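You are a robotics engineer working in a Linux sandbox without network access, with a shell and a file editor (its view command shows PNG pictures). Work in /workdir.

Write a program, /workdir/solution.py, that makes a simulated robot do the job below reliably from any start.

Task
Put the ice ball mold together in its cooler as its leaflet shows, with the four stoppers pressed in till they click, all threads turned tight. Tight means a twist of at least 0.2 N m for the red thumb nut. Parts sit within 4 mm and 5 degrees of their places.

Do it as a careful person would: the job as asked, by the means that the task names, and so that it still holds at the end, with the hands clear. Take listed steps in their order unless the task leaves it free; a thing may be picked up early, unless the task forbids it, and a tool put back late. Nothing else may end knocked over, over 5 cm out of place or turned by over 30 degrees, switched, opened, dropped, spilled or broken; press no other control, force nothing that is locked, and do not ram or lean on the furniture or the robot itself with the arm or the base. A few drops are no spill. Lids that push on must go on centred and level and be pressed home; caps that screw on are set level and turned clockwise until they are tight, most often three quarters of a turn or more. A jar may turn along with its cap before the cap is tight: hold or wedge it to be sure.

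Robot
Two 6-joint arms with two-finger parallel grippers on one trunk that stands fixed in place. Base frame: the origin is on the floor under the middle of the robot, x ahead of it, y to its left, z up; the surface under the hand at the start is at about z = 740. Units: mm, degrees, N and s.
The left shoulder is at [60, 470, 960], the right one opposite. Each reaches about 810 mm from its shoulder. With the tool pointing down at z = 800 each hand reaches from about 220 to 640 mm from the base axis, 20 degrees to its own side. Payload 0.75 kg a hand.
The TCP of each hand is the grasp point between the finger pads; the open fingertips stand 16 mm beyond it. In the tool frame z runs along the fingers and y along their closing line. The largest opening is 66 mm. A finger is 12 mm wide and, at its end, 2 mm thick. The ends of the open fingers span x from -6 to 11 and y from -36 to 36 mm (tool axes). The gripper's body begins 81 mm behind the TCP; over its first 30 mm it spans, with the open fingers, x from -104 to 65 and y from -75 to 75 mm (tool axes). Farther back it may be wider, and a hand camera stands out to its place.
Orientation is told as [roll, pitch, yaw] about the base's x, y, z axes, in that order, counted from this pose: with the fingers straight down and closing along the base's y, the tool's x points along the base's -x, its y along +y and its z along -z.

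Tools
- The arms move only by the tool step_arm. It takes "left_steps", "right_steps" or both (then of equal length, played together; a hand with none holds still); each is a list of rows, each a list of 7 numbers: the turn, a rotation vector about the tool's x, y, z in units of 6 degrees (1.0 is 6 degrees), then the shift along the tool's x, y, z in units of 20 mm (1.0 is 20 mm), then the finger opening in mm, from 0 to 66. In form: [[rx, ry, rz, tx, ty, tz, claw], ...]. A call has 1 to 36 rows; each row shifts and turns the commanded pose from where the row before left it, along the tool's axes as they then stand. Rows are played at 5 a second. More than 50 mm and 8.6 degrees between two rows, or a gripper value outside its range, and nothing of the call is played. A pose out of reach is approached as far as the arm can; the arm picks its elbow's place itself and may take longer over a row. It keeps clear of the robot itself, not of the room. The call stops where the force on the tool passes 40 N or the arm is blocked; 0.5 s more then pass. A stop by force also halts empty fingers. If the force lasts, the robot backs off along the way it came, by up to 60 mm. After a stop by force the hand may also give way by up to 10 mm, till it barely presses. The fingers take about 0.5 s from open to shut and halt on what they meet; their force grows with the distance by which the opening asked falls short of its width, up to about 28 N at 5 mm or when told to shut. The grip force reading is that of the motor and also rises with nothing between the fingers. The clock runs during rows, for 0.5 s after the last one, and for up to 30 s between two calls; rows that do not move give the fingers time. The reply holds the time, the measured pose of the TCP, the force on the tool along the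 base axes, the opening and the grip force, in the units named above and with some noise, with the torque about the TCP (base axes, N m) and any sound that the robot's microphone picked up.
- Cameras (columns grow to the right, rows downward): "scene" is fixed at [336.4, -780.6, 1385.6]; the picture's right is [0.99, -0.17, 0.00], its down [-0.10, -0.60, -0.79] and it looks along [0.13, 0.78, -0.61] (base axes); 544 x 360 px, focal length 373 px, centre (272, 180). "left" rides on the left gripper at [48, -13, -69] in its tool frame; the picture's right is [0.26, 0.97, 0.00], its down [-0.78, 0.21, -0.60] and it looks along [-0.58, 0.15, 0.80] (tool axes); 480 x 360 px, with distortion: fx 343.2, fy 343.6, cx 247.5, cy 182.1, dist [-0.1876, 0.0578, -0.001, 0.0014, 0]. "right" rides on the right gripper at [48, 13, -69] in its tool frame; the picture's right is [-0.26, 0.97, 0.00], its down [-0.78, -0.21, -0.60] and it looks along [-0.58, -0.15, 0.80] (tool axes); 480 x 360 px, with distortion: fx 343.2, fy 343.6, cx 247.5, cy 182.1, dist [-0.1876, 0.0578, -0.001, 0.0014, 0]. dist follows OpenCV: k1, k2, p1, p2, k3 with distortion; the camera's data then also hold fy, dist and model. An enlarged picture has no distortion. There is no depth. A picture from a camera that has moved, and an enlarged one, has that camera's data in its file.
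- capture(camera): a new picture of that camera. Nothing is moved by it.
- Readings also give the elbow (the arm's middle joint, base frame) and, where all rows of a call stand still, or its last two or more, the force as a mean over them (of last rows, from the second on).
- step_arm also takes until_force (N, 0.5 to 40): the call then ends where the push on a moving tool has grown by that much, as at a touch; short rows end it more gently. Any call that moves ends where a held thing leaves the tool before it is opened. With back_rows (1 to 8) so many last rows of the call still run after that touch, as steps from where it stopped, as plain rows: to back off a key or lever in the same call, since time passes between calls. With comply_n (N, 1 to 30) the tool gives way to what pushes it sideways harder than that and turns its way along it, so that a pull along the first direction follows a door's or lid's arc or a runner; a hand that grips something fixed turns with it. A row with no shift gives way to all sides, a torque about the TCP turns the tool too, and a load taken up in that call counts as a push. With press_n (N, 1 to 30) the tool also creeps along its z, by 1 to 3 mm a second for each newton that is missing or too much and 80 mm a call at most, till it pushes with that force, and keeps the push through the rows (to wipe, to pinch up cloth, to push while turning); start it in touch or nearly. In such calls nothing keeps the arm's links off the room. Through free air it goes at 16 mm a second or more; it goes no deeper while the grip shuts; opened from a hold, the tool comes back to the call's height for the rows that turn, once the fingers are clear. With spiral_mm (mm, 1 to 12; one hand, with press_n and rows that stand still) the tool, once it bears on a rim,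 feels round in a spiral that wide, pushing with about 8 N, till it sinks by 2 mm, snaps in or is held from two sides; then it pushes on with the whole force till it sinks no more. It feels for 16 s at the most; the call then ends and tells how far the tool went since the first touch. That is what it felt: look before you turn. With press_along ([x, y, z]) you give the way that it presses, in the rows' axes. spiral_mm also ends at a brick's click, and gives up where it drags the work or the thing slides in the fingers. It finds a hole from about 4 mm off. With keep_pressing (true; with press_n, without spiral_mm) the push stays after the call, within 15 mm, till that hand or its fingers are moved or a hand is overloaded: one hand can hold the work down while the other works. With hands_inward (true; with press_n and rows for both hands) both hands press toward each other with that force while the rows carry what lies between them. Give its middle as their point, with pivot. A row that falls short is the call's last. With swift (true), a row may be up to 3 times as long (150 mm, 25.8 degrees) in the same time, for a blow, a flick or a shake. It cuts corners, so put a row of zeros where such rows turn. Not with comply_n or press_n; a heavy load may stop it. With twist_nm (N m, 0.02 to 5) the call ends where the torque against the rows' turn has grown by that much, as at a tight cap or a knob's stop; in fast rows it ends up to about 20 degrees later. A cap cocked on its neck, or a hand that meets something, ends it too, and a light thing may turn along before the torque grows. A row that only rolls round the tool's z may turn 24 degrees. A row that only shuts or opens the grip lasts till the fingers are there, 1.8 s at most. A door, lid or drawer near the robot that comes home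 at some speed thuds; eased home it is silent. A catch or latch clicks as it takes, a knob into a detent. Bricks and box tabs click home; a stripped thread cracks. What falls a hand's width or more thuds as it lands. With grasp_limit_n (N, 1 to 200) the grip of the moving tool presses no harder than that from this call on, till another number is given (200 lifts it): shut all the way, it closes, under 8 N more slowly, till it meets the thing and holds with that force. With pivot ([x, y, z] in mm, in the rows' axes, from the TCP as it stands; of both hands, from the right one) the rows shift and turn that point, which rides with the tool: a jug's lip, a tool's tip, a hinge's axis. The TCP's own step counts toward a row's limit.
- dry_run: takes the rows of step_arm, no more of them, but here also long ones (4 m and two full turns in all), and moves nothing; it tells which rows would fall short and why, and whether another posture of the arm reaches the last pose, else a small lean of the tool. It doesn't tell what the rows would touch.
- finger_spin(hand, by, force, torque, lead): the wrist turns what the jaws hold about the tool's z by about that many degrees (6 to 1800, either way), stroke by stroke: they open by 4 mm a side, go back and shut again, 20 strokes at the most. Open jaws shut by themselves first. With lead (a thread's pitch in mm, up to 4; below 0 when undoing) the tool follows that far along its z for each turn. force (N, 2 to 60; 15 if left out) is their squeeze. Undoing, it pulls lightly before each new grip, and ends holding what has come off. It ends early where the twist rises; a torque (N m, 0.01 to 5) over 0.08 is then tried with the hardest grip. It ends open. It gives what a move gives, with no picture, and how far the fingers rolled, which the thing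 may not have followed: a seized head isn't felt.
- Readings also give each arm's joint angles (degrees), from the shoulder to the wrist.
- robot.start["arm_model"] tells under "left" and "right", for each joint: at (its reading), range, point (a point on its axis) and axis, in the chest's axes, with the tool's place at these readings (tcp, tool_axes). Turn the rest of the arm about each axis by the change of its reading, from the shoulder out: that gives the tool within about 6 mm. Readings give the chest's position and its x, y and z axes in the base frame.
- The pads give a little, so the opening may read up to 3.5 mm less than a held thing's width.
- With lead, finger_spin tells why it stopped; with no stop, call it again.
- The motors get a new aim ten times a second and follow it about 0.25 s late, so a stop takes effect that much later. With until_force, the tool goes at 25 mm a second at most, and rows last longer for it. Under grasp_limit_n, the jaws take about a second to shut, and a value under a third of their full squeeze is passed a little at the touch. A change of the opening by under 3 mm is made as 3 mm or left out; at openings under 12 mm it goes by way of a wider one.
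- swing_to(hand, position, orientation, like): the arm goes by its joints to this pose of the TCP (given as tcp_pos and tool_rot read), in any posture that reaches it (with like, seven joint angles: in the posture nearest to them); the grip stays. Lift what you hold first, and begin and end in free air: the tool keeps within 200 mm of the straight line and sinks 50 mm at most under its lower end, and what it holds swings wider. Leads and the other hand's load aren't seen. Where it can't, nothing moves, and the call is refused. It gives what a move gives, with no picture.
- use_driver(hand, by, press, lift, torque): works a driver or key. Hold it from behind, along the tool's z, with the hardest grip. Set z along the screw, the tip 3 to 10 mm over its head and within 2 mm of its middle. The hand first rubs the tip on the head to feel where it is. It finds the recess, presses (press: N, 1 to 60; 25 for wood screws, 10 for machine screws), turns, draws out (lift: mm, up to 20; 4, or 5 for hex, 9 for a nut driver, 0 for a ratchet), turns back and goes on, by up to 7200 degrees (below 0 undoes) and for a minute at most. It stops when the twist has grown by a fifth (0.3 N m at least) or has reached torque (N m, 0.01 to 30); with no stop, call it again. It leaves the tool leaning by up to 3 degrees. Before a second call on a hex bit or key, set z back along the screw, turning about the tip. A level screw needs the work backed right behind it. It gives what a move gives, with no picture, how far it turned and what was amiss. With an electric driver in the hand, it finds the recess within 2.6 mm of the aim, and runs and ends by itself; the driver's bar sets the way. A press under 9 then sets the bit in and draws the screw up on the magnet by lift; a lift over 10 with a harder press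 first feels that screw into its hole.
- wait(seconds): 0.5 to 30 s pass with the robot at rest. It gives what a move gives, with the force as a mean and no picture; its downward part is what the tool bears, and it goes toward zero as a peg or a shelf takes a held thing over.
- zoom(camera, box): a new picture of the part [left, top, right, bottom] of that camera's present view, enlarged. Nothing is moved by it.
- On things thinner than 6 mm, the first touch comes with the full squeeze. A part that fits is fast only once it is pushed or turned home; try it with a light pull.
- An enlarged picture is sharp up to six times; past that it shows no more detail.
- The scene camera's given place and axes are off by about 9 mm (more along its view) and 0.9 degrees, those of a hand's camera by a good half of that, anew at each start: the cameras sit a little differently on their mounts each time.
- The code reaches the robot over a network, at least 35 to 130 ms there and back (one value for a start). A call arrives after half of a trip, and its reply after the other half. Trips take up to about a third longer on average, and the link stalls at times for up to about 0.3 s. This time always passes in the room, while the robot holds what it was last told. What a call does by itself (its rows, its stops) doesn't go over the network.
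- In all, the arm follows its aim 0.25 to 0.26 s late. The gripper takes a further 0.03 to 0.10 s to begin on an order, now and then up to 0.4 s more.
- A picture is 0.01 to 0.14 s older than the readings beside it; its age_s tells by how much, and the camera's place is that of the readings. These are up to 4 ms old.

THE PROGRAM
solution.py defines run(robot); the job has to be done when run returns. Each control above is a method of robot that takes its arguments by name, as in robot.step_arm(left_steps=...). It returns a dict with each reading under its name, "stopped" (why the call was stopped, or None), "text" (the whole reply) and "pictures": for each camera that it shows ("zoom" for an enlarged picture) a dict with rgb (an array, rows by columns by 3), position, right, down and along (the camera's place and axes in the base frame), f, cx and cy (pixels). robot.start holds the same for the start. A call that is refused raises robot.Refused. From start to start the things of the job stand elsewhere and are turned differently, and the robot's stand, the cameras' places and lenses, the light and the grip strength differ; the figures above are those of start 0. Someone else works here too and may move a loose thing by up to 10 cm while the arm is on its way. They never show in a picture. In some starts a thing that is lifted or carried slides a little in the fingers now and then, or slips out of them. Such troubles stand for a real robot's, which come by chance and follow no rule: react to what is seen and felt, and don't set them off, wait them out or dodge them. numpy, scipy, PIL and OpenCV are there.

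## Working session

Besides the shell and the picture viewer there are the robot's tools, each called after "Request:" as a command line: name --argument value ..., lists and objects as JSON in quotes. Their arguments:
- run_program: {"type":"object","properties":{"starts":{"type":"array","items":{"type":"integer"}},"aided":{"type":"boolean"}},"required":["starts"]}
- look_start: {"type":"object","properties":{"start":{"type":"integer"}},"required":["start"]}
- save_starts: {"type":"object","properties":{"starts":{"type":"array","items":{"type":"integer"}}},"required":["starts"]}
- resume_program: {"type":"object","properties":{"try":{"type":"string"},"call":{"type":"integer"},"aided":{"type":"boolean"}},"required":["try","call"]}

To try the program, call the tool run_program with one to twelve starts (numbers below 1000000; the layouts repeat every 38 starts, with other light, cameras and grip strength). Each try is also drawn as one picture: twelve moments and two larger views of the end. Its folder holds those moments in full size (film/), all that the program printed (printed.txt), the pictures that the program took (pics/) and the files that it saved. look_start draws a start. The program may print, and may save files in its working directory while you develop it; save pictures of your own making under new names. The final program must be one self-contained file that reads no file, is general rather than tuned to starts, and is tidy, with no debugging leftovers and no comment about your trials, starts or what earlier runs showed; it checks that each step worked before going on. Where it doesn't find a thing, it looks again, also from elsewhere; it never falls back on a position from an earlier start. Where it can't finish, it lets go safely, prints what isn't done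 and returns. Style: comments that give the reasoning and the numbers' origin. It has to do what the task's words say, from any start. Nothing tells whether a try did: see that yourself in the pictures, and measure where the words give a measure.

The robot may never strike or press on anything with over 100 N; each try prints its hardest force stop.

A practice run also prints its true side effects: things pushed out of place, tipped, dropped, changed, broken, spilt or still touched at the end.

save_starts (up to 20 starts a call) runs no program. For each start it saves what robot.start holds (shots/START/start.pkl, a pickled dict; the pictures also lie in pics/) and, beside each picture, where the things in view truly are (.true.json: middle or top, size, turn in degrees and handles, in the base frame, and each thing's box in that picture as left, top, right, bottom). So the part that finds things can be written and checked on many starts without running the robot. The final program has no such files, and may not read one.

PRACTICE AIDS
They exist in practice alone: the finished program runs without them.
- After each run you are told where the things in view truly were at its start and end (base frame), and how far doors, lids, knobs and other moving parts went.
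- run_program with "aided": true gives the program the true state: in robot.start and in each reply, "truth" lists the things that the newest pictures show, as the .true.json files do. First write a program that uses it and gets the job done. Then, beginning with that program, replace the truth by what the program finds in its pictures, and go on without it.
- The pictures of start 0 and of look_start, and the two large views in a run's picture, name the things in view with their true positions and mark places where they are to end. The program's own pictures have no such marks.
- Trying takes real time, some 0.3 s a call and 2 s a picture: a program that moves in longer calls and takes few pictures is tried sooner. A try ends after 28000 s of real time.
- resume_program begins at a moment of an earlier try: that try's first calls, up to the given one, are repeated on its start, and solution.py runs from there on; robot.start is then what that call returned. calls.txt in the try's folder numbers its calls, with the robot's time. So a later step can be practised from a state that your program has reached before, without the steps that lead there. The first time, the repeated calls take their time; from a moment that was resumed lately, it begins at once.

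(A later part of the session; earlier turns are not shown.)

Request:
run_program --starts '[228,230,245,255,257,258,259,260,261,262,263,265]'

```text
start 228: the program ran to its end; ended at 1511 s after 1086 calls; force stops 1, the hardest at 48 N; side effects: none; picture: runs/038_start228/film.png
truly, at the start (base frame, mm): mold cooler middle [448.0, 29.0, 768.0], turned -91.0 degrees; water pan middle [373.0, -158.0, 763.0], turned -90.0 degrees; mold carrier middle [537.0, -159.0, 789.0], turned -90.0 degrees; blue mold cup middle [357.0, 392.0, 766.0], turned -92.0 degrees; white mold dome middle [437.0, 390.0, 770.0], turned -92.0 degrees; blue mold cup middle [355.0, 325.0, 766.0], turned -92.0 degrees; white mold dome middle [435.0, 323.0, 770.0], turned -92.0 degrees; blue mold cup middle [353.0, 258.0, 766.0], turned -92.0 degrees; white mold dome middle [433.0, 256.0, 770.0], turned -92.0 degrees; blue mold cup middle [352.0, 170.0, 766.0], turned 1.0 degrees; white mold dome middle [431.0, 189.0, 770.0], turned -92.0 degrees; clamp plate middle [352.0, -348.0, 761.0], turned -90.0 degrees; cooler hood middle [524.0, -349.0, 808.0], turned -90.0 degrees; orange stopper middle [527.0, 437.0, 748.0], turned 74.0 degrees; orange stopper middle [523.0, 383.0, 756.0], turned 177.0 degrees; orange stopper middle [515.0, 315.0, 761.0], turned -92.0 degrees
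truly, at the end (base frame, mm): mold cooler middle [342.0, 21.0, 768.0], turned -90.0 degrees; blue mold cup middle [376.0, 55.0, 799.0], turned 74.0 degrees; white mold dome middle [308.0, 57.0, 832.0], turned 162.0 degrees; blue mold cup middle [309.0, 56.0, 799.0], turned 93.0 degrees; white mold dome middle [308.0, -12.0, 832.0], turned 11.0 degrees; blue mold cup middle [376.0, -12.0, 799.0], turned 56.0 degrees; white mold dome middle [376.0, 55.0, 832.0], turned -76.0 degrees; blue mold cup middle [308.0, -13.0, 799.0], turned 129.0 degrees; white mold dome middle [376.0, -13.0, 832.0], turned 53.0 degrees; cooler hood middle [342.0, 20.0, 848.0], turned 90.0 degrees; orange stopper middle [309.0, 57.0, 857.0], turned 26.0 degrees; orange stopper middle [376.0, -13.0, 857.0], turned 105.0 degrees; orange stopper middle [308.0, -12.0, 857.0], turned 44.0 degrees; red thumb nut middle [343.0, 82.0, 854.0], turned -46.0 degrees; red thumb nut middle [343.0, -40.0, 854.0], turned -108.0 degrees; folded green t-shirt middle [439.0, -629.0, 769.0], turned -89.0 degrees
DONE

start 230: the program ran to its end; ended at 1693 s after 1215 calls; force stops 0; side effects: none; picture: runs/038_start230/film.png
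truly, at the start (base frame, mm): mold cooler middle [499.0, 33.0, 768.0], turned 168.0 degrees; water pan middle [473.0, -175.0, 763.0], turned -90.0 degrees; mold carrier middle [637.0, -175.0, 789.0], turned -90.0 degrees; blue mold cup middle [475.0, 390.0, 766.0], turned -90.0 degrees; white mold dome middle [555.0, 390.0, 770.0], turned -90.0 degrees; blue mold cup middle [475.0, 323.0, 766.0], turned -90.0 degrees; white mold dome middle [555.0, 323.0, 770.0], turned -90.0 degrees; blue mold cup middle [475.0, 256.0, 766.0], turned -90.0 degrees; white mold dome middle [555.0, 256.0, 770.0], turned -90.0 degrees; blue mold cup middle [475.0, 189.0, 766.0], turned -90.0 degrees; white mold dome middle [555.0, 189.0, 770.0], turned -90.0 degrees; clamp plate middle [447.0, -328.0, 761.0], turned 7.0 degrees; cooler hood middle [625.0, -365.0, 808.0], turned -90.0 degrees; orange stopper middle [656.0, 413.0, 756.0], turned -131.0 degrees; orange stopper middle [618.0, 369.0, 756.0], turned 72.0 degrees; orange stopper middle [605.0, 266.0, 756.0], turned 120.0 degrees
truly, at the end (base frame, mm): mold cooler middle [416.0, 7.0, 768.0], turned -180.0 degrees; blue mold cup middle [382.0, 40.0, 799.0], turned 77.0 degrees; white mold dome middle [381.0, 41.0, 832.0], turned -83.0 degrees; blue mold cup middle [449.0, 41.0, 799.0], turned 138.0 degrees; white mold dome middle [450.0, 41.0, 832.0], turned -124.0 degrees; blue mold cup middle [382.0, -28.0, 799.0], turned 133.0 degrees; white mold dome middle [382.0, -28.0, 832.0], turned -125.0 degrees; blue mold cup middle [450.0, -28.0, 799.0], turned 109.0 degrees; white mold dome middle [451.0, -27.0, 832.0], turned -122.0 degrees; cooler hood middle [416.0, 7.0, 848.0], turned -90.0 degrees; orange stopper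 middle [381.0, 41.0, 857.0], turned -162.0 degrees; orange stopper middle [450.0, 41.0, 857.0], turned 70.0 degrees; orange stopper middle [382.0, -28.0, 858.0], turned 178.0 degrees; orange stopper middle [451.0, -27.0, 857.0], turned -84.0 degrees; red thumb nut middle [416.0, 68.0, 854.0], turned 102.0 degrees; folded green t-shirt middle [539.0, -629.0, 769.0], turned -89.0 degrees
DONE

start 245: the program ran to its end; ended at 1632 s after 1124 calls; force stops 0; side effects: none; picture: runs/038_start245/film.png
truly, at the start (base frame, mm): mold cooler middle [412.0, -18.0, 768.0], turned 4.0 degrees; water pan middle [345.0, -215.0, 763.0], turned -84.0 degrees; mold carrier middle [524.0, -220.0, 789.0], turned -89.0 degrees; blue mold cup middle [365.0, 336.0, 766.0], turned -91.0 degrees; white mold dome middle [445.0, 334.0, 770.0], turned -91.0 degrees; blue mold cup middle [363.0, 269.0, 766.0], turned -91.0 degrees; white mold dome middle [443.0, 267.0, 770.0], turned -91.0 degrees; blue mold cup middle [362.0, 202.0, 766.0], turned -91.0 degrees; white mold dome middle [442.0, 200.0, 770.0], turned -91.0 degrees; blue mold cup middle [361.0, 135.0, 766.0], turned -91.0 degrees; white mold dome middle [441.0, 133.0, 770.0], turned -91.0 degrees; clamp plate middle [343.0, -413.0, 761.0], turned -89.0 degrees; cooler hood middle [515.0, -410.0, 808.0], turned -89.0 degrees; orange stopper middle [513.0, 363.0, 756.0], turned -171.0 degrees; orange stopper middle [495.0, 310.0, 756.0], turned -18.0 degrees; orange stopper middle [532.0, 323.0, 756.0], turned 131.0 degrees
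truly, at the end (base frame, mm): mold cooler middle [355.0, -5.0, 768.0], turned -3.0 degrees; blue mold cup middle [387.0, -41.0, 799.0], turned 58.0 degrees; white mold dome middle [390.0, 28.0, 832.0], turned -158.0 degrees; blue mold cup middle [390.0, 27.0, 799.0], turned 130.0 degrees; white mold dome middle [319.0, -37.0, 832.0], turned -153.0 degrees; blue mold cup middle [319.0, -37.0, 799.0], turned -153.0 degrees; white mold dome middle [322.0, 31.0, 832.0], turned -124.0 degrees; blue mold cup middle [322.0, 31.0, 799.0], turned 24.0 degrees; white mold dome middle [386.0, -41.0, 832.0], turned 109.0 degrees; cooler hood middle [355.0, -6.0, 848.0], turned 177.0 degrees; orange stopper middle [386.0, -41.0, 857.0], turned -158.0 degrees; orange stopper middle [319.0, -37.0, 857.0], turned 16.0 degrees; orange stopper middle [322.0, 31.0, 857.0], turned -128.0 degrees; orange stopper middle [390.0, 28.0, 857.0], turned 33.0 degrees; red thumb nut middle [358.0, 56.0, 854.0], turned -8.0 degrees; red thumb nut middle [351.0, -66.0, 854.0], turned -155.0 degrees
DONE

start 255: the program ran to its end; ended at 1666 s after 1133 calls; force stops 0; side effects: none; picture: runs/038_start255/film.png
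truly, at the start (base frame, mm): mold cooler middle [474.0, 33.0, 768.0], turned -92.0 degrees; water pan middle [403.0, -158.0, 763.0], turned -80.0 degrees; mold carrier middle [598.0, -167.0, 789.0], turned -89.0 degrees; blue mold cup middle [420.0, 385.0, 766.0], turned -86.0 degrees; white mold dome middle [500.0, 389.0, 770.0], turned -86.0 degrees; blue mold cup middle [424.0, 318.0, 766.0], turned -86.0 degrees; white mold dome middle [504.0, 323.0, 770.0], turned -86.0 degrees; blue mold cup middle [428.0, 251.0, 766.0], turned -86.0 degrees; white mold dome middle [508.0, 256.0, 770.0], turned -86.0 degrees; blue mold cup middle [432.0, 184.0, 766.0], turned -86.0 degrees; white mold dome middle [512.0, 189.0, 770.0], turned -86.0 degrees; clamp plate middle [371.0, -344.0, 761.0], turned 89.0 degrees; cooler hood middle [588.0, -357.0, 808.0], turned -89.0 degrees; orange stopper middle [579.0, 406.0, 761.0], turned -86.0 degrees; orange stopper middle [571.0, 269.0, 756.0], turned 115.0 degrees; orange stopper middle [559.0, 316.0, 756.0], turned 139.0 degrees
truly, at the end (base frame, mm): mold cooler middle [383.0, 25.0, 768.0], turned -89.0 degrees; water pan middle [383.0, 25.0, 765.0], turned 91.0 degrees; blue mold cup middle [416.0, 60.0, 799.0], turned 58.0 degrees; white mold dome middle [349.0, -9.0, 832.0], turned -134.0 degrees; blue mold cup middle [349.0, -9.0, 799.0], turned 149.0 degrees; white mold dome middle [416.0, 60.0, 832.0], turned 3.0 degrees; blue mold cup middle [349.0, 59.0, 799.0], turned 77.0 degrees; white mold dome middle [349.0, 59.0, 832.0], turned -70.0 degrees; blue mold cup middle [418.0, -8.0, 799.0], turned 46.0 degrees; white mold dome middle [418.0, -7.0, 832.0], turned -126.0 degrees; cooler hood middle [382.0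, 25.0, 848.0], turned -89.0 degrees; orange stopper middle [418.0, -7.0, 857.0], turned -10.0 degrees; orange stopper middle [416.0, 60.0, 857.0], turned 37.0 degrees; orange stopper middle [349.0, -9.0, 857.0], turned -176.0 degrees; orange stopper middle [349.0, 59.0, 857.0], turned -126.0 degrees; red thumb nut middle [382.0, 86.0, 854.0], turned -168.0 degrees
DONE

start 257: the program ran to its end; ended at 1571 s after 1124 calls; force stops 1, the hardest at 45 N; side effects: none; picture: runs/038_start257/film.png
truly, at the start (base frame, mm): mold cooler middle [448.0, 21.0, 768.0], turned -84.0 degrees; water pan middle [423.0, -175.0, 763.0], turned -90.0 degrees; mold carrier middle [587.0, -175.0, 789.0], turned -90.0 degrees; blue mold cup middle [412.0, 378.0, 766.0], turned -87.0 degrees; white mold dome middle [492.0, 383.0, 770.0], turned -87.0 degrees; blue mold cup middle [415.0, 311.0, 766.0], turned -87.0 degrees; white mold dome middle [495.0, 316.0, 770.0], turned -87.0 degrees; blue mold cup middle [419.0, 245.0, 766.0], turned -87.0 degrees; white mold dome middle [499.0, 249.0, 770.0], turned -87.0 degrees; blue mold cup middle [422.0, 178.0, 766.0], turned -87.0 degrees; white mold dome middle [502.0, 182.0, 770.0], turned -87.0 degrees; clamp plate middle [360.0, -345.0, 761.0], turned 105.0 degrees; cooler hood middle [575.0, -365.0, 808.0], turned -90.0 degrees; orange stopper middle [623.0, 444.0, 748.0], turned 47.0 degrees; orange stopper middle [573.0, 357.0, 761.0], turned -87.0 degrees; orange stopper middle [566.0, 170.0, 756.0], turned -98.0 degrees
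truly, at the end (base frame, mm): mold cooler middle [386.0, 22.0, 768.0], turned -88.0 degrees; water pan middle [386.0, 23.0, 765.0], turned -88.0 degrees; mold carrier middle [385.0, 22.0, 821.0], turned -88.0 degrees; blue mold cup middle [418.0, 57.0, 799.0], turned 80.0 degrees; white mold dome middle [354.0, -14.0, 832.0], turned -131.0 degrees; blue mold cup middle [351.0, 54.0, 799.0], turned 106.0 degrees; white mold dome middle [351.0, 55.0, 832.0], turned -159.0 degrees; blue mold cup middle [421.0, -10.0, 799.0], turned 77.0 degrees; white mold dome middle [417.0, 57.0, 832.0], turned -99.0 degrees; blue mold cup middle [353.0, -14.0, 799.0], turned 110.0 degrees; white mold dome middle [421.0, -9.0, 832.0], turned -118.0 degrees; cooler hood middle [385.0, 22.0, 848.0], turned -88.0 degrees; orange stopper middle [351.0, 55.0, 858.0], turned 103.0 degrees; orange stopper middle [421.0, -9.0, 857.0], turned -131.0 degrees; orange stopper middle [354.0, -14.0, 858.0], turned -172.0 degrees; orange stopper middle [417.0, 57.0, 857.0], turned 13.0 degrees
DONE

start 258: the program ran to its end; ended at 1440 s after 924 calls; force stops 0; side effects: none; picture: runs/038_start258/film.png
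truly, at the start (base frame, mm): mold cooler middle [463.0, 82.0, 768.0], turned -103.0 degrees; water pan middle [415.0, -119.0, 763.0], turned -90.0 degrees; mold carrier middle [579.0, -119.0, 789.0], turned -90.0 degrees; blue mold cup middle [425.0, 440.0, 766.0], turned -90.0 degrees; white mold dome middle [505.0, 440.0, 770.0], turned -90.0 degrees; blue mold cup middle [425.0, 373.0, 766.0], turned -90.0 degrees; white mold dome middle [505.0, 373.0, 770.0], turned -90.0 degrees; blue mold cup middle [425.0, 306.0, 766.0], turned -90.0 degrees; white mold dome middle [505.0, 306.0, 770.0], turned -90.0 degrees; blue mold cup middle [425.0, 239.0, 766.0], turned -90.0 degrees; white mold dome middle [505.0, 239.0, 770.0], turned -90.0 degrees; clamp plate middle [395.0, -309.0, 761.0], turned -90.0 degrees; cooler hood middle [567.0, -309.0, 808.0], turned -90.0 degrees; orange stopper middle [635.0, 478.0, 748.0], turned 109.0 degrees; orange stopper middle [585.0, 410.0, 761.0], turned -90.0 degrees; orange stopper middle [637.0, 192.0, 748.0], turned -60.0 degrees
truly, at the end (base frame, mm): mold cooler middle [382.0, 84.0, 768.0], turned -89.0 degrees; mold carrier middle [382.0, 84.0, 821.0], turned -90.0 degrees; blue mold cup middle [348.0, 50.0, 799.0], turned -145.0 degrees; white mold dome middle [416.0, 118.0, 832.0], turned -31.0 degrees; blue mold cup middle [416.0, 50.0, 799.0], turned -149.0 degrees; white mold dome middle [347.0, 118.0, 832.0], turned -36.0 degrees; blue mold cup middle [348.0, 117.0, 799.0], turned 82.0 degrees; white mold dome middle [348.0, 51.0, 832.0], turned -95.0 degrees; blue mold cup middle [416.0, 117.0, 799.0], turned -104.0 degrees; white mold dome middle [416.0, 50.0, 832.0], turned -119.0 degrees; clamp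 plate middle [382.0, 85.0, 854.0], turned 90.0 degrees; cooler hood middle [567.0, -309.0, 808.0], turned -90.0 degrees; orange stopper middle [416.0, 118.0, 859.0], turned 19.0 degrees; orange stopper middle [348.0, 51.0, 859.0], turned -14.0 degrees; orange stopper middle [674.0, 137.0, 748.0], turned 17.0 degrees; orange stopper middle [416.0, 51.0, 859.0], turned -133.0 degrees
Setback('no hand can bring a stopper to its place') setting a stopper in its place

start 259: the program ran to its end; ended at 1597 s after 1126 calls; force stops 0; side effects: none; picture: runs/038_start259/film.png
truly, at the start (base frame, mm): mold cooler middle [592.0, 110.0, 768.0], turned 5.0 degrees; water pan middle [394.0, -41.0, 763.0], turned -158.0 degrees; mold carrier middle [587.0, -75.0, 789.0], turned -90.0 degrees; blue mold cup middle [425.0, 490.0, 766.0], turned -90.0 degrees; white mold dome middle [505.0, 490.0, 770.0], turned -90.0 degrees; blue mold cup middle [425.0, 423.0, 766.0], turned -90.0 degrees; white mold dome middle [505.0, 423.0, 770.0], turned -90.0 degrees; blue mold cup middle [425.0, 356.0, 766.0], turned -90.0 degrees; white mold dome middle [505.0, 356.0, 770.0], turned -90.0 degrees; blue mold cup middle [392.0, 270.0, 766.0], turned -65.0 degrees; white mold dome middle [517.0, 242.0, 768.0], turned -102.0 degrees; clamp plate middle [403.0, -265.0, 761.0], turned -90.0 degrees; cooler hood middle [575.0, -265.0, 808.0], turned -90.0 degrees; orange stopper middle [637.0, 529.0, 748.0], turned -57.0 degrees; orange stopper middle [585.0, 460.0, 761.0], turned -90.0 degrees; orange stopper middle [585.0, 418.0, 761.0], turned -90.0 degrees
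truly, at the end (base frame, mm): mold cooler middle [380.0, 106.0, 768.0], turned 1.0 degrees; blue mold cup middle [344.0, 141.0, 799.0], turned 45.0 degrees; white mold dome middle [345.0, 73.0, 832.0], turned 51.0 degrees; blue mold cup middle [414.0, 141.0, 799.0], turned -41.0 degrees; white mold dome middle [414.0, 141.0, 832.0], turned 16.0 degrees; blue mold cup middle [345.0, 72.0, 799.0], turned 149.0 degrees; white mold dome middle [414.0, 74.0, 832.0], turned 115.0 degrees; white mold dome middle [345.0, 141.0, 832.0], turned 163.0 degrees; cooler hood middle [380.0, 106.0, 848.0], turned -89.0 degrees; orange stopper middle [345.0, 141.0, 857.0], turned -12.0 degrees; orange stopper middle [414.0, 141.0, 857.0], turned 60.0 degrees; orange stopper middle [414.0, 74.0, 857.0], turned 106.0 degrees; orange stopper middle [345.0, 73.0, 857.0], turned -106.0 degrees; red thumb nut middle [379.0, 168.0, 854.0], turned 47.0 degrees; folded green t-shirt middle [489.0, -529.0, 769.0], turned -89.0 degrees; folded green t-shirt middle [506.0, -524.0, 749.0], turned -91.0 degrees
DONE

start 260: the program ran to its end; ended at 1592 s after 1107 calls; force stops 1, the hardest at 40 N; side effects: none; picture: runs/038_start260/film.png
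truly, at the start (base frame, mm): mold cooler middle [455.0, 30.0, 768.0], turned -90.0 degrees; water pan middle [346.0, -160.0, 763.0], turned -90.0 degrees; mold carrier middle [510.0, -160.0, 789.0], turned -90.0 degrees; blue mold cup middle [375.0, 390.0, 766.0], turned -90.0 degrees; white mold dome middle [455.0, 390.0, 770.0], turned -90.0 degrees; blue mold cup middle [375.0, 323.0, 766.0], turned -90.0 degrees; white mold dome middle [455.0, 323.0, 770.0], turned -90.0 degrees; blue mold cup middle [375.0, 256.0, 766.0], turned -90.0 degrees; white mold dome middle [455.0, 256.0, 770.0], turned -90.0 degrees; blue mold cup middle [361.0, 165.0, 766.0], turned -23.0 degrees; white mold dome middle [473.0, 157.0, 770.0], turned 88.0 degrees; clamp plate middle [330.0, -318.0, 761.0], turned 2.0 degrees; cooler hood middle [499.0, -350.0, 808.0], turned -90.0 degrees; orange stopper middle [516.0, 426.0, 756.0], turned 161.0 degrees; orange stopper middle [535.0, 360.0, 761.0], turned -90.0 degrees; orange stopper middle [535.0, 318.0, 761.0], turned -90.0 degrees
truly, at the end (base frame, mm): mold cooler middle [350.0, 18.0, 768.0], turned -91.0 degrees; blue mold cup middle [384.0, 52.0, 799.0], turned 69.0 degrees; white mold dome middle [382.0, -16.0, 832.0], turned -5.0 degrees; white mold dome middle [317.0, 53.0, 832.0], turned 72.0 degrees; white mold dome middle [383.0, 53.0, 832.0], turned -37.0 degrees; white mold dome middle [315.0, -14.0, 832.0], turned 170.0 degrees; cooler hood middle [349.0, 18.0, 848.0], turned 179.0 degrees; orange stopper middle [317.0, 53.0, 858.0], turned 27.0 degrees; orange stopper middle [315.0, -14.0, 858.0], turned 40.0 degrees; orange stopper middle [383.0, 53.0, 857.0], turned 74.0 degrees; orange stopper middle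 [382.0, -16.0, 857.0], turned -67.0 degrees; red thumb nut middle [347.0, -43.0, 854.0], turned 19.0 degrees; red thumb nut middle [351.0, 79.0, 854.0], turned 34.0 degrees; folded green t-shirt middle [439.0, -629.0, 769.0], turned -89.0 degrees; folded green t-shirt middle [456.0, -624.0, 749.0], turned -91.0 degrees; mold board middle [455.0, 290.0, 749.0], turned -90.0 degrees
DONE

start 261: the program ran to its end; ended at 1562 s after 1100 calls; force stops 0; side effects: none; picture: runs/038_start261/film.png
truly, at the start (base frame, mm): mold cooler middle [505.0, -70.0, 768.0], turned -90.0 degrees; water pan middle [407.0, -253.0, 763.0], turned -89.0 degrees; mold carrier middle [571.0, -252.0, 789.0], turned -89.0 degrees; blue mold cup middle [425.0, 290.0, 766.0], turned -90.0 degrees; white mold dome middle [505.0, 290.0, 770.0], turned -90.0 degrees; blue mold cup middle [425.0, 223.0, 766.0], turned -90.0 degrees; white mold dome middle [505.0, 223.0, 770.0], turned -90.0 degrees; blue mold cup middle [425.0, 156.0, 766.0], turned -90.0 degrees; white mold dome middle [505.0, 156.0, 770.0], turned -90.0 degrees; blue mold cup middle [425.0, 89.0, 766.0], turned -90.0 degrees; white mold dome middle [505.0, 89.0, 770.0], turned -90.0 degrees; clamp plate middle [388.0, -443.0, 761.0], turned -89.0 degrees; cooler hood middle [560.0, -442.0, 808.0], turned -89.0 degrees; orange stopper middle [560.0, 318.0, 756.0], turned -156.0 degrees; orange stopper middle [585.0, 260.0, 761.0], turned -90.0 degrees; orange stopper middle [585.0, 218.0, 761.0], turned -90.0 degrees
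truly, at the end (base frame, mm): mold cooler middle [371.0, -32.0, 768.0], turned -105.0 degrees; blue mold cup middle [347.0, 11.0, 799.0], turned 80.0 degrees; white mold dome middle [347.0, 11.0, 832.0], turned 121.0 degrees; blue mold cup middle [330.0, -56.0, 799.0], turned 115.0 degrees; white mold dome middle [414.0, -5.0, 832.0], turned -133.0 degrees; blue mold cup middle [396.0, -72.0, 799.0], turned 75.0 degrees; white mold dome middle [330.0, -55.0, 832.0], turned -137.0 degrees; blue mold cup middle [414.0, -6.0, 799.0], turned -56.0 degrees; white mold dome middle [397.0, -72.0, 832.0], turned -134.0 degrees; cooler hood middle [371.0, -31.0, 848.0], turned 166.0 degrees; orange stopper middle [347.0, 11.0, 857.0], turned -162.0 degrees; orange stopper middle [414.0, -5.0, 857.0], turned -133.0 degrees; orange stopper middle [330.0, -55.0, 857.0], turned -175.0 degrees; orange stopper middle [397.0, -72.0, 857.0], turned -105.0 degrees; red thumb nut middle [387.0, 28.0, 854.0], turned 137.0 degrees; red thumb nut middle [357.0, -90.0, 854.0], turned -98.0 degrees
DONE

start 262: the program ran to its end; ended at 1610 s after 1114 calls; force stops 0; side effects: none; picture: runs/038_start262/film.png
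truly, at the start (base frame, mm): mold cooler middle [473.0, -28.0, 768.0], turned -87.0 degrees; water pan middle [343.0, -248.0, 763.0], turned 88.0 degrees; mold carrier middle [563.0, -216.0, 789.0], turned -91.0 degrees; blue mold cup middle [365.0, 339.0, 766.0], turned -90.0 degrees; white mold dome middle [445.0, 338.0, 770.0], turned -90.0 degrees; blue mold cup middle [365.0, 272.0, 766.0], turned -90.0 degrees; white mold dome middle [445.0, 271.0, 770.0], turned -90.0 degrees; blue mold cup middle [365.0, 205.0, 766.0], turned -90.0 degrees; white mold dome middle [445.0, 204.0, 770.0], turned -90.0 degrees; blue mold cup middle [365.0, 138.0, 766.0], turned -90.0 degrees; white mold dome middle [445.0, 137.0, 770.0], turned -90.0 degrees; clamp plate middle [376.0, -404.0, 761.0], turned -91.0 degrees; cooler hood middle [548.0, -406.0, 808.0], turned -91.0 degrees; orange stopper middle [526.0, 350.0, 761.0], turned -90.0 degrees; orange stopper middle [525.0, 308.0, 761.0], turned -90.0 degrees; orange stopper middle [525.0, 266.0, 761.0], turned -90.0 degrees
truly, at the end (base frame, mm): mold cooler middle [345.0, 6.0, 768.0], turned -91.0 degrees; blue mold cup middle [378.0, 39.0, 799.0], turned 73.0 degrees; white mold dome middle [311.0, 41.0, 832.0], turned 146.0 degrees; blue mold cup middle [377.0, -29.0, 799.0], turned 58.0 degrees; white mold dome middle [309.0, -28.0, 832.0], turned -102.0 degrees; blue mold cup middle [309.0, -28.0, 799.0], turned 32.0 degrees; white mold dome middle [378.0, 40.0, 832.0], turned -36.0 degrees; blue mold cup middle [311.0, 41.0, 799.0], turned -38.0 degrees; white mold dome middle [377.0, -29.0, 832.0], turned -120.0 degrees; cooler hood middle [344.0, 6.0, 848.0], turned 180.0 degrees; orange stopper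 middle [378.0, 40.0, 857.0], turned -79.0 degrees; orange stopper middle [311.0, 41.0, 857.0], turned -94.0 degrees; orange stopper middle [309.0, -28.0, 857.0], turned -121.0 degrees; orange stopper middle [377.0, -29.0, 857.0], turned 118.0 degrees; red thumb nut middle [346.0, 67.0, 854.0], turned -176.0 degrees; red thumb nut middle [343.0, -55.0, 854.0], turned -122.0 degrees
DONE

start 263: the program ran to its end; ended at 1576 s after 1069 calls; force stops 1, the hardest at 40 N; side effects: none; picture: runs/038_start263/film.png
truly, at the start (base frame, mm): mold cooler middle [405.0, -17.0, 768.0], turned -98.0 degrees; water pan middle [373.0, -225.0, 763.0], turned -90.0 degrees; mold carrier middle [537.0, -225.0, 789.0], turned -90.0 degrees; blue mold cup middle [375.0, 340.0, 766.0], turned -90.0 degrees; white mold dome middle [455.0, 340.0, 770.0], turned -90.0 degrees; blue mold cup middle [375.0, 273.0, 766.0], turned -90.0 degrees; white mold dome middle [455.0, 273.0, 770.0], turned -90.0 degrees; blue mold cup middle [375.0, 206.0, 766.0], turned -90.0 degrees; white mold dome middle [455.0, 206.0, 770.0], turned -90.0 degrees; blue mold cup middle [375.0, 139.0, 766.0], turned -90.0 degrees; white mold dome middle [455.0, 139.0, 770.0], turned -90.0 degrees; clamp plate middle [353.0, -415.0, 761.0], turned -90.0 degrees; cooler hood middle [525.0, -415.0, 808.0], turned -90.0 degrees; orange stopper middle [523.0, 404.0, 748.0], turned -99.0 degrees; orange stopper middle [535.0, 310.0, 761.0], turned -90.0 degrees; orange stopper middle [535.0, 268.0, 761.0], turned -90.0 degrees
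truly, at the end (base frame, mm): mold cooler middle [339.0, 10.0, 768.0], turned -89.0 degrees; blue mold cup middle [305.0, -25.0, 799.0], turned 149.0 degrees; white mold dome middle [372.0, 45.0, 832.0], turned 73.0 degrees; blue mold cup middle [372.0, 44.0, 799.0], turned 1.0 degrees; white mold dome middle [304.0, 44.0, 832.0], turned 90.0 degrees; blue mold cup middle [373.0, -24.0, 799.0], turned 60.0 degrees; white mold dome middle [304.0, -25.0, 832.0], turned 17.0 degrees; blue mold cup middle [304.0, 44.0, 799.0], turned -26.0 degrees; white mold dome middle [373.0, -24.0, 832.0], turned 19.0 degrees; cooler hood middle [339.0, 10.0, 848.0], turned 91.0 degrees; orange stopper middle [373.0, -24.0, 857.0], turned -75.0 degrees; orange stopper middle [304.0, -25.0, 858.0], turned 48.0 degrees; orange stopper middle [304.0, 44.0, 857.0], turned -16.0 degrees; red thumb nut middle [338.0, 71.0, 854.0], turned -116.0 degrees; red thumb nut middle [339.0, -51.0, 854.0], turned 12.0 degrees; cooler parts board middle [455.0, -325.0, 744.0], turned -90.0 degrees
DONE

start 265: the program ran to its end; ended at 1668 s after 1164 calls; force stops 0; side effects: mo stopper3 is still touched; picture: runs/038_start265/film.png
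truly, at the start (base frame, mm): mold cooler middle [440.0, -25.0, 768.0], turned -175.0 degrees; water pan middle [376.0, -227.0, 763.0], turned -11.0 degrees; mold carrier middle [577.0, -217.0, 789.0], turned -89.0 degrees; blue mold cup middle [425.0, 340.0, 766.0], turned -90.0 degrees; white mold dome middle [505.0, 340.0, 770.0], turned -90.0 degrees; blue mold cup middle [425.0, 273.0, 766.0], turned -90.0 degrees; white mold dome middle [505.0, 273.0, 770.0], turned -90.0 degrees; blue mold cup middle [425.0, 206.0, 766.0], turned -90.0 degrees; white mold dome middle [505.0, 206.0, 770.0], turned -90.0 degrees; blue mold cup middle [425.0, 139.0, 766.0], turned -90.0 degrees; white mold dome middle [505.0, 139.0, 770.0], turned -90.0 degrees; clamp plate middle [396.0, -411.0, 761.0], turned -89.0 degrees; cooler hood middle [568.0, -407.0, 808.0], turned -89.0 degrees; orange stopper middle [577.0, 422.0, 748.0], turned -83.0 degrees; orange stopper middle [566.0, 325.0, 756.0], turned 118.0 degrees; orange stopper middle [604.0, 278.0, 756.0], turned 154.0 degrees
truly, at the end (base frame, mm): mold cooler middle [390.0, 5.0, 768.0], turned 179.0 degrees; mold carrier middle [390.0, 5.0, 821.0], turned -91.0 degrees; blue mold cup middle [354.0, -29.0, 799.0], turned 131.0 degrees; white mold dome middle [354.0, -29.0, 832.0], turned -138.0 degrees; blue mold cup middle [425.0, 37.0, 799.0], turned -161.0 degrees; white mold dome middle [425.0, 38.0, 832.0], turned 123.0 degrees; blue mold cup middle [423.0, -30.0, 799.0], turned 86.0 degrees; white mold dome middle [357.0, 39.0, 832.0], turned 100.0 degrees; blue mold cup middle [357.0, 39.0, 799.0], turned -47.0 degrees; white mold dome middle [422.0, -29.0, 832.0], turned -130.0 degrees; clamp plate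 middle [389.0, 6.0, 854.0], turned -91.0 degrees; cooler hood middle [568.0, -407.0, 808.0], turned -89.0 degrees; orange stopper middle [354.0, -28.0, 859.0], turned -88.0 degrees; orange stopper middle [425.0, 38.0, 859.0], turned 159.0 degrees; orange stopper middle [606.0, 278.0, 756.0], turned 147.0 degrees; orange stopper middle [422.0, -29.0, 859.0], turned -120.0 degrees
Setback("the fingers didn't close on the stopper") setting a stopper in its place
```

```bash
cd /workdir/dev && python3 st.py 38 2>&1 | tail -40; ./lg 38 258 | tail -80
```

```text
228 pan@126 x1 [2.46, 0.81, 0.43]; uns@937; hoo@1066 x2 [0.79, 3.28, 0.23] 
     W 13:0.18 13:0.34 13:0.21 13:0.11 6:0.54 6:0.44 | H -0.04 0.93 -0.03 0.07 0.39
230 pan@125 x1 [1.92, -0.14, 0.42]; uns@225; uns@264; pla@484 x2 [0.09, 0.38, 0.3]; sto@1081 x1 [0.43, -0.8, 1.79]; hoo@1196 x2 [0.28, 3.69, 0.29] 
     W 13:0.09 13:0.08 13:0.20 13:0.09 13:0.25 13:0.36 6:0.50 6:0.43 | H 0.13 0.08 0.16 -0.06 0.46
245 hoo@1105 x2 [0.58, 3.7, 0.32] 
     W 13:0.10 13:0.21 13:0.22 13:0.24 6:0.38 8:0.36 11:0.38 6:0.46 6:0.47 | H 0.01 0.25 0.1 0.03 0.28
255 !228 the cup isn't where it was; uns@470; uns@886; hoo@1112 x2 [0.6, 3.18, 0.38] 
     W 13:0.09 13:0.07 13:0.13 13:0.14 13:0.26 13:0.13 6:0.44 6:0.44 | H 0.01 0.04 0.18 0.12 0.31
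257 pan@124 x1 [0.46, -0.71, 2.18]; uns@575; hoo@1101 x2 [0.65, 3.31, 0.08] 
     W 13:0.08 13:0.08 13:0.18 13:0.37 13:0.26 13:0.09 6:0.40 6:0.41 | H 0.01 0.04 -0.01 0.05 0.5
258 pan@127 x1 [1.13, 2.02, 1.7]; car@161 x1 [1.31, 0.31, 0.05]; !820 the stopper isn't where it was; !826 no hand can bring a stopper to its place; !850 no hand can bring a stopper to its place; !856 no hand can bring a stopper to its place; !862 no hand can bring a stopper to its place; !884 no hand can bring a stopper to its place; !890 no hand can bring a stopper to its place; !918 no hand can bring a stopper to its place; !924 no hand can bring a stopper to its place 
     W 13:0.14 13:0.26 6:0.39 6:0.33 | H 
259 uns@868; hoo@1106 x2 [0.67, 3.01, 0.27] 
     W 13:0.11 13:0.18 6:0.46 13:0.08 13:0.09 13:0.44 6:0.41 6:0.36 | H 0.13 -0.05 0.07 0. 0.4
260 pan@125 x1 [2.0, 2.14, 0.88]; hoo@1085 x2 [0.67, 3.28, 0.22] 
     W 13:0.10 13:0.21 6:0.56 13:0.22 13:0.11 9:0.53 12:0.51 6:0.53 6:0.51 | H -0.24 -0.04 0.14 0.04 0.49
261 pan@122 x1 [0.9, -1.46, 1.19]; uns@839; !979 the stopper doesn't go home; !1018 the hood isn't where it was; !1032 the right arm stopped: stopped in row 6 (right hand): the h; hoo@1082 x2 [0.39, 3.18, 0.33] 
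     W 13:0.14 11:0.42 13:0.06 13:0.22 6:0.45 6:0.34 | H 0.15 0.01 2.97 -0.04 -0. 0.16
262 !75 the cooler isn't where it was; uns@948; hoo@1093 x2 [0.57, 3.39, 0.39] 
     W 13:0.07 13:0.19 13:0.10 13:0.08 13:0.33 7:0.42 8:0.46 6:0.41 6:0.41 | H 0.13 0.17 0.02 -0.05 0.15
263 uns@129; hoo@1049 x2 [0.66, 3.3, 0.36] 
     W 13:0.21 13:0.25 13:0.18 13:0.16 13:0.33 8:0.40 6:0.45 6:0.39 | H 0.01 0.06 0.14 0.04 0.48
265 car@183 x2 [1.37, 0.26, 0.11]; pla@485 x2 [0.21, 0.09, 0.77]; !1024 the fingers didn't close on the stopper; !1042 the fingers didn't close on the stopper; !1059 the fingers didn't close on the stopper; !1077 the fingers didn't close on the stopper; !1094 the fingers didn't close on the stopper; !1111 the fingers didn't close on the stopper; !1130 the fingers didn't close on the stopper; !1147 the fingers didn't close on the stopper; !1164 the fingers didn't close on the stopper 
     W 13:0.09 13:0.11 13:0.08 13:0.29 13:0.09 6:0.38 6:0.47 | H 
 261  427    took cup gap 44.8 [-1.2   0.44 -1.25 -0.05 -0.16  0.28]
 287  457    rests False [ 0.46 -0.05  0.11]
 287  457 == checkpoint 287 8 setting a dome in its place
 287  457 plan dome left 0.1 [499.02 240.7  747.85] 0 lean 0 0 to [413.26  48.48 810.28] 0
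 294  468    took dome gap 14.4 [ 0.31  0.39  0.58  0.04  0.13 -0.01]
 316  487    rests False [ 0.39 -0.12  0.32]
 316  487 == checkpoint 316 9 setting a dome in its place
 316  487 plan dome left 0.1 [498.66 307.89 747.86] 0 lean 0 0 to [344.42  48.45 810.22] 0
 323  501    took dome gap 14.8 [ 0.32 -0.01  0.51 -0.11 -0.13  0.11]
 345  524    rests False [ 0.41 -0.01  0.2 ]
 345  524 == checkpoint 345 10 setting a dome in its place
 345  524 plan dome left 0.1 [498.01 442.25 747.89] 0 lean 0 0 to [412.01 116.42 810.18] 0
 352  537    took dome gap 14.4 [ 0.87 -0.62 -0.79  0.06 -0.07 -0.  ]
 375  559    rests False [ 0.23 -0.03  0.22]
 375  559 == checkpoint 375 11 setting a dome in its place
 375  559 plan dome left 0.1 [498.35 375.02 747.83] 0 lean 0 0 to [343.38 116.16 810.1 ] 0
 382  570    took dome gap 14.8 [ 0.47 -0.09 -0.44  0.07  0.1   0.27]
 403  593    rests False [ 0.75 -0.14  0.24]
 403  593 == checkpoint 403 12 setting a clamp plate in its place
 403  593 plan clamp plate right 3.3 [ 390.68 -308.71  747.99] 0 lean 25 25 to [378.12  82.46 841.14] 0
 414  612    took clamp plate gap 11.2 [ 0.24  0.58  0.07 -0.09  0.16  0.18]
 438  641    rests False [0.83 0.28 0.19]
 438  641 == checkpoint 438 13 setting a thumb nut in its place
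 438  641 plan thumb nut left 0.9 [578.84 280.22 747.4 ] 0 lean 0 0 to [377.74 143.76 851.01] 0
 446  661    took thumb nut gap 24.4 [-0.52  0.51 -1.16  0.14 -0.09  0.16]
 467  680    rests False [0.42 6.04 0.36]
 467  680 == checkpoint 467 14 running a thumb nut down
 529  773 == checkpoint 529 15 setting a thumb nut in its place
 529  773 plan thumb nut left 0.9 [578.96 230.   747.55] 1 lean 4 5 to [377.5   21.39 851.  ] 0
 539  792    took thumb nut gap 24.8 [-0.23 -0.03 -0.81  0.01 -0.02  0.08]
 567  822    rests False [0.21 6.03 0.27]
 567  822 == checkpoint 567 16 running a thumb nut down
 622  909    follow 243 251 [-1.4   0.55  0.   -0.    0.   -0.58]
 624  911 == checkpoint 624 17 tightening the thumb nuts
 643  932    wrench [0.   0.07 0.02 0.01 0.05 0.11 0.12 0.14 0.14 0.11 0.1  0.05 0.1 ]
 664  956    wrench [ 0.02  0.03  0.09  0.05  0.09  0.04  0.22  0.07  0.07  0.26  0.12 -0.01  0.12]
 681  978    wrench [0.12 0.34 0.38 0.39 0.35 0.31]
 696  995    wrench [0.33 0.   0.29 0.28 0.17 0.31]
 698  998 == checkpoint 698 18 setting a stopper in its place
 698  998 plan stopper left 1.3 [578.6  328.37 750.02] 0 lean 0 0 to [409.81  52.36 848.21] 0
 707 1012    took stopper gap 14.0 [-0.16  0.31 -1.4   0.05  0.01  0.06]
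 729 1032    rests False [0.31 1.33 0.29]
 729 1032 == checkpoint 729 19 setting a stopper in its place
 729 1032 plan stopper left 1.3 [578.26 412.63 749.87] 0 lean 0 0 to [342.28  51.75 848.14] 0
 737 1046    took stopper gap 14.0 [ 0.56 -0.23 -1.35  0.02  0.19  0.02]
 759 1070    rests False [0.4  1.3  0.12]
 759 1070 == checkpoint 759 20 setting a stopper in its place
 759 1070 plan stopper left 7.7 [623.76 491.4  747.73] 90 lean 13 0 to [416.54 292.91 756.  ] 90
 769 1089    took stopper gap 20.8 [-0.25  0.23  0.04  0.13  0.12  0.07]
 782 1105 plan stopper left 6.1 [415.35 293.1  755.91] 90 lean 40 50 to [410.02 119.25 848.1 ] 0
 790 1117    took stopper gap 14.0 [-0.66  0.19 -0.06 -0.02 -0.05 -0.19]
 817 1144    rests False [0.28 1.33 0.12]
 817 1144 == checkpoint 817 21 setting a stopper in its place
 817 1144 plan stopper left 8.1 [621.12 188.45 748.23] 91 lean 24 5 to [416.54 292.91 756.  ] -90
 820 1156    recover stopper False 0.65 [0. 0. 0. 0. 0. 0.]
 820 1156 SETBACK the stopper isn't where it was
 826 1169    locate stopper [668.39 140.57 745.5 ] (array([667.67, 139.05, 748.76]), 90)
 826 1169 SETBACK no hand can bring a stopper to its place
 832 1183    locate stopper [540.22 181.93 745.5 ] not there
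 836 1194    locate stopper [554.85 181.82 745.5 ] not there
 840 1205    locate stopper [570.4  184.98 745.5 ] not there
 843 1219    follow 100 100 [0. 0. 0. 0. 0. 0.]
 845 1225    locate stopper [490.48  -1.43 745.5 ] not there
 850 1245 SETBACK no hand can bring a stopper to its place
 856 1258 SETBACK no hand can bring a stopper to its place
 862 1272 SETBACK no hand can bring a stopper to its place
 868 1285    locate stopper [529.61 117.14 745.5 ] not there
 872 1296    locate stopper [521.75  57.84 745.5 ] not there
 876 1311    locate stopper [632.24  57.06 745.5 ] not there
 880 1324    locate stopper [611.59  47.46 745.5 ] not there
 884 1336 SETBACK no hand can bring a stopper to its place
 890 1350 SETBACK no hand can bring a stopper to its place
 896 1362    locate stopper [519.21  42.37 745.5 ] not there
 900 1377    locate stopper [631.    57.65 745.5 ] not there
 904 1388    locate stopper [517.2  110.06 745.5 ] not there
 908 1399    locate stopper [611.41  52.57 745.5 ] not there
 912 1411    locate stopper [538.62  18.89 745.5 ] not there
 918 1428 SETBACK no hand can bring a stopper to its place
 924 1440 SETBACK no hand can bring a stopper to its place
 924 1440 cpu 132.155411361 real 2959.51100564003
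```

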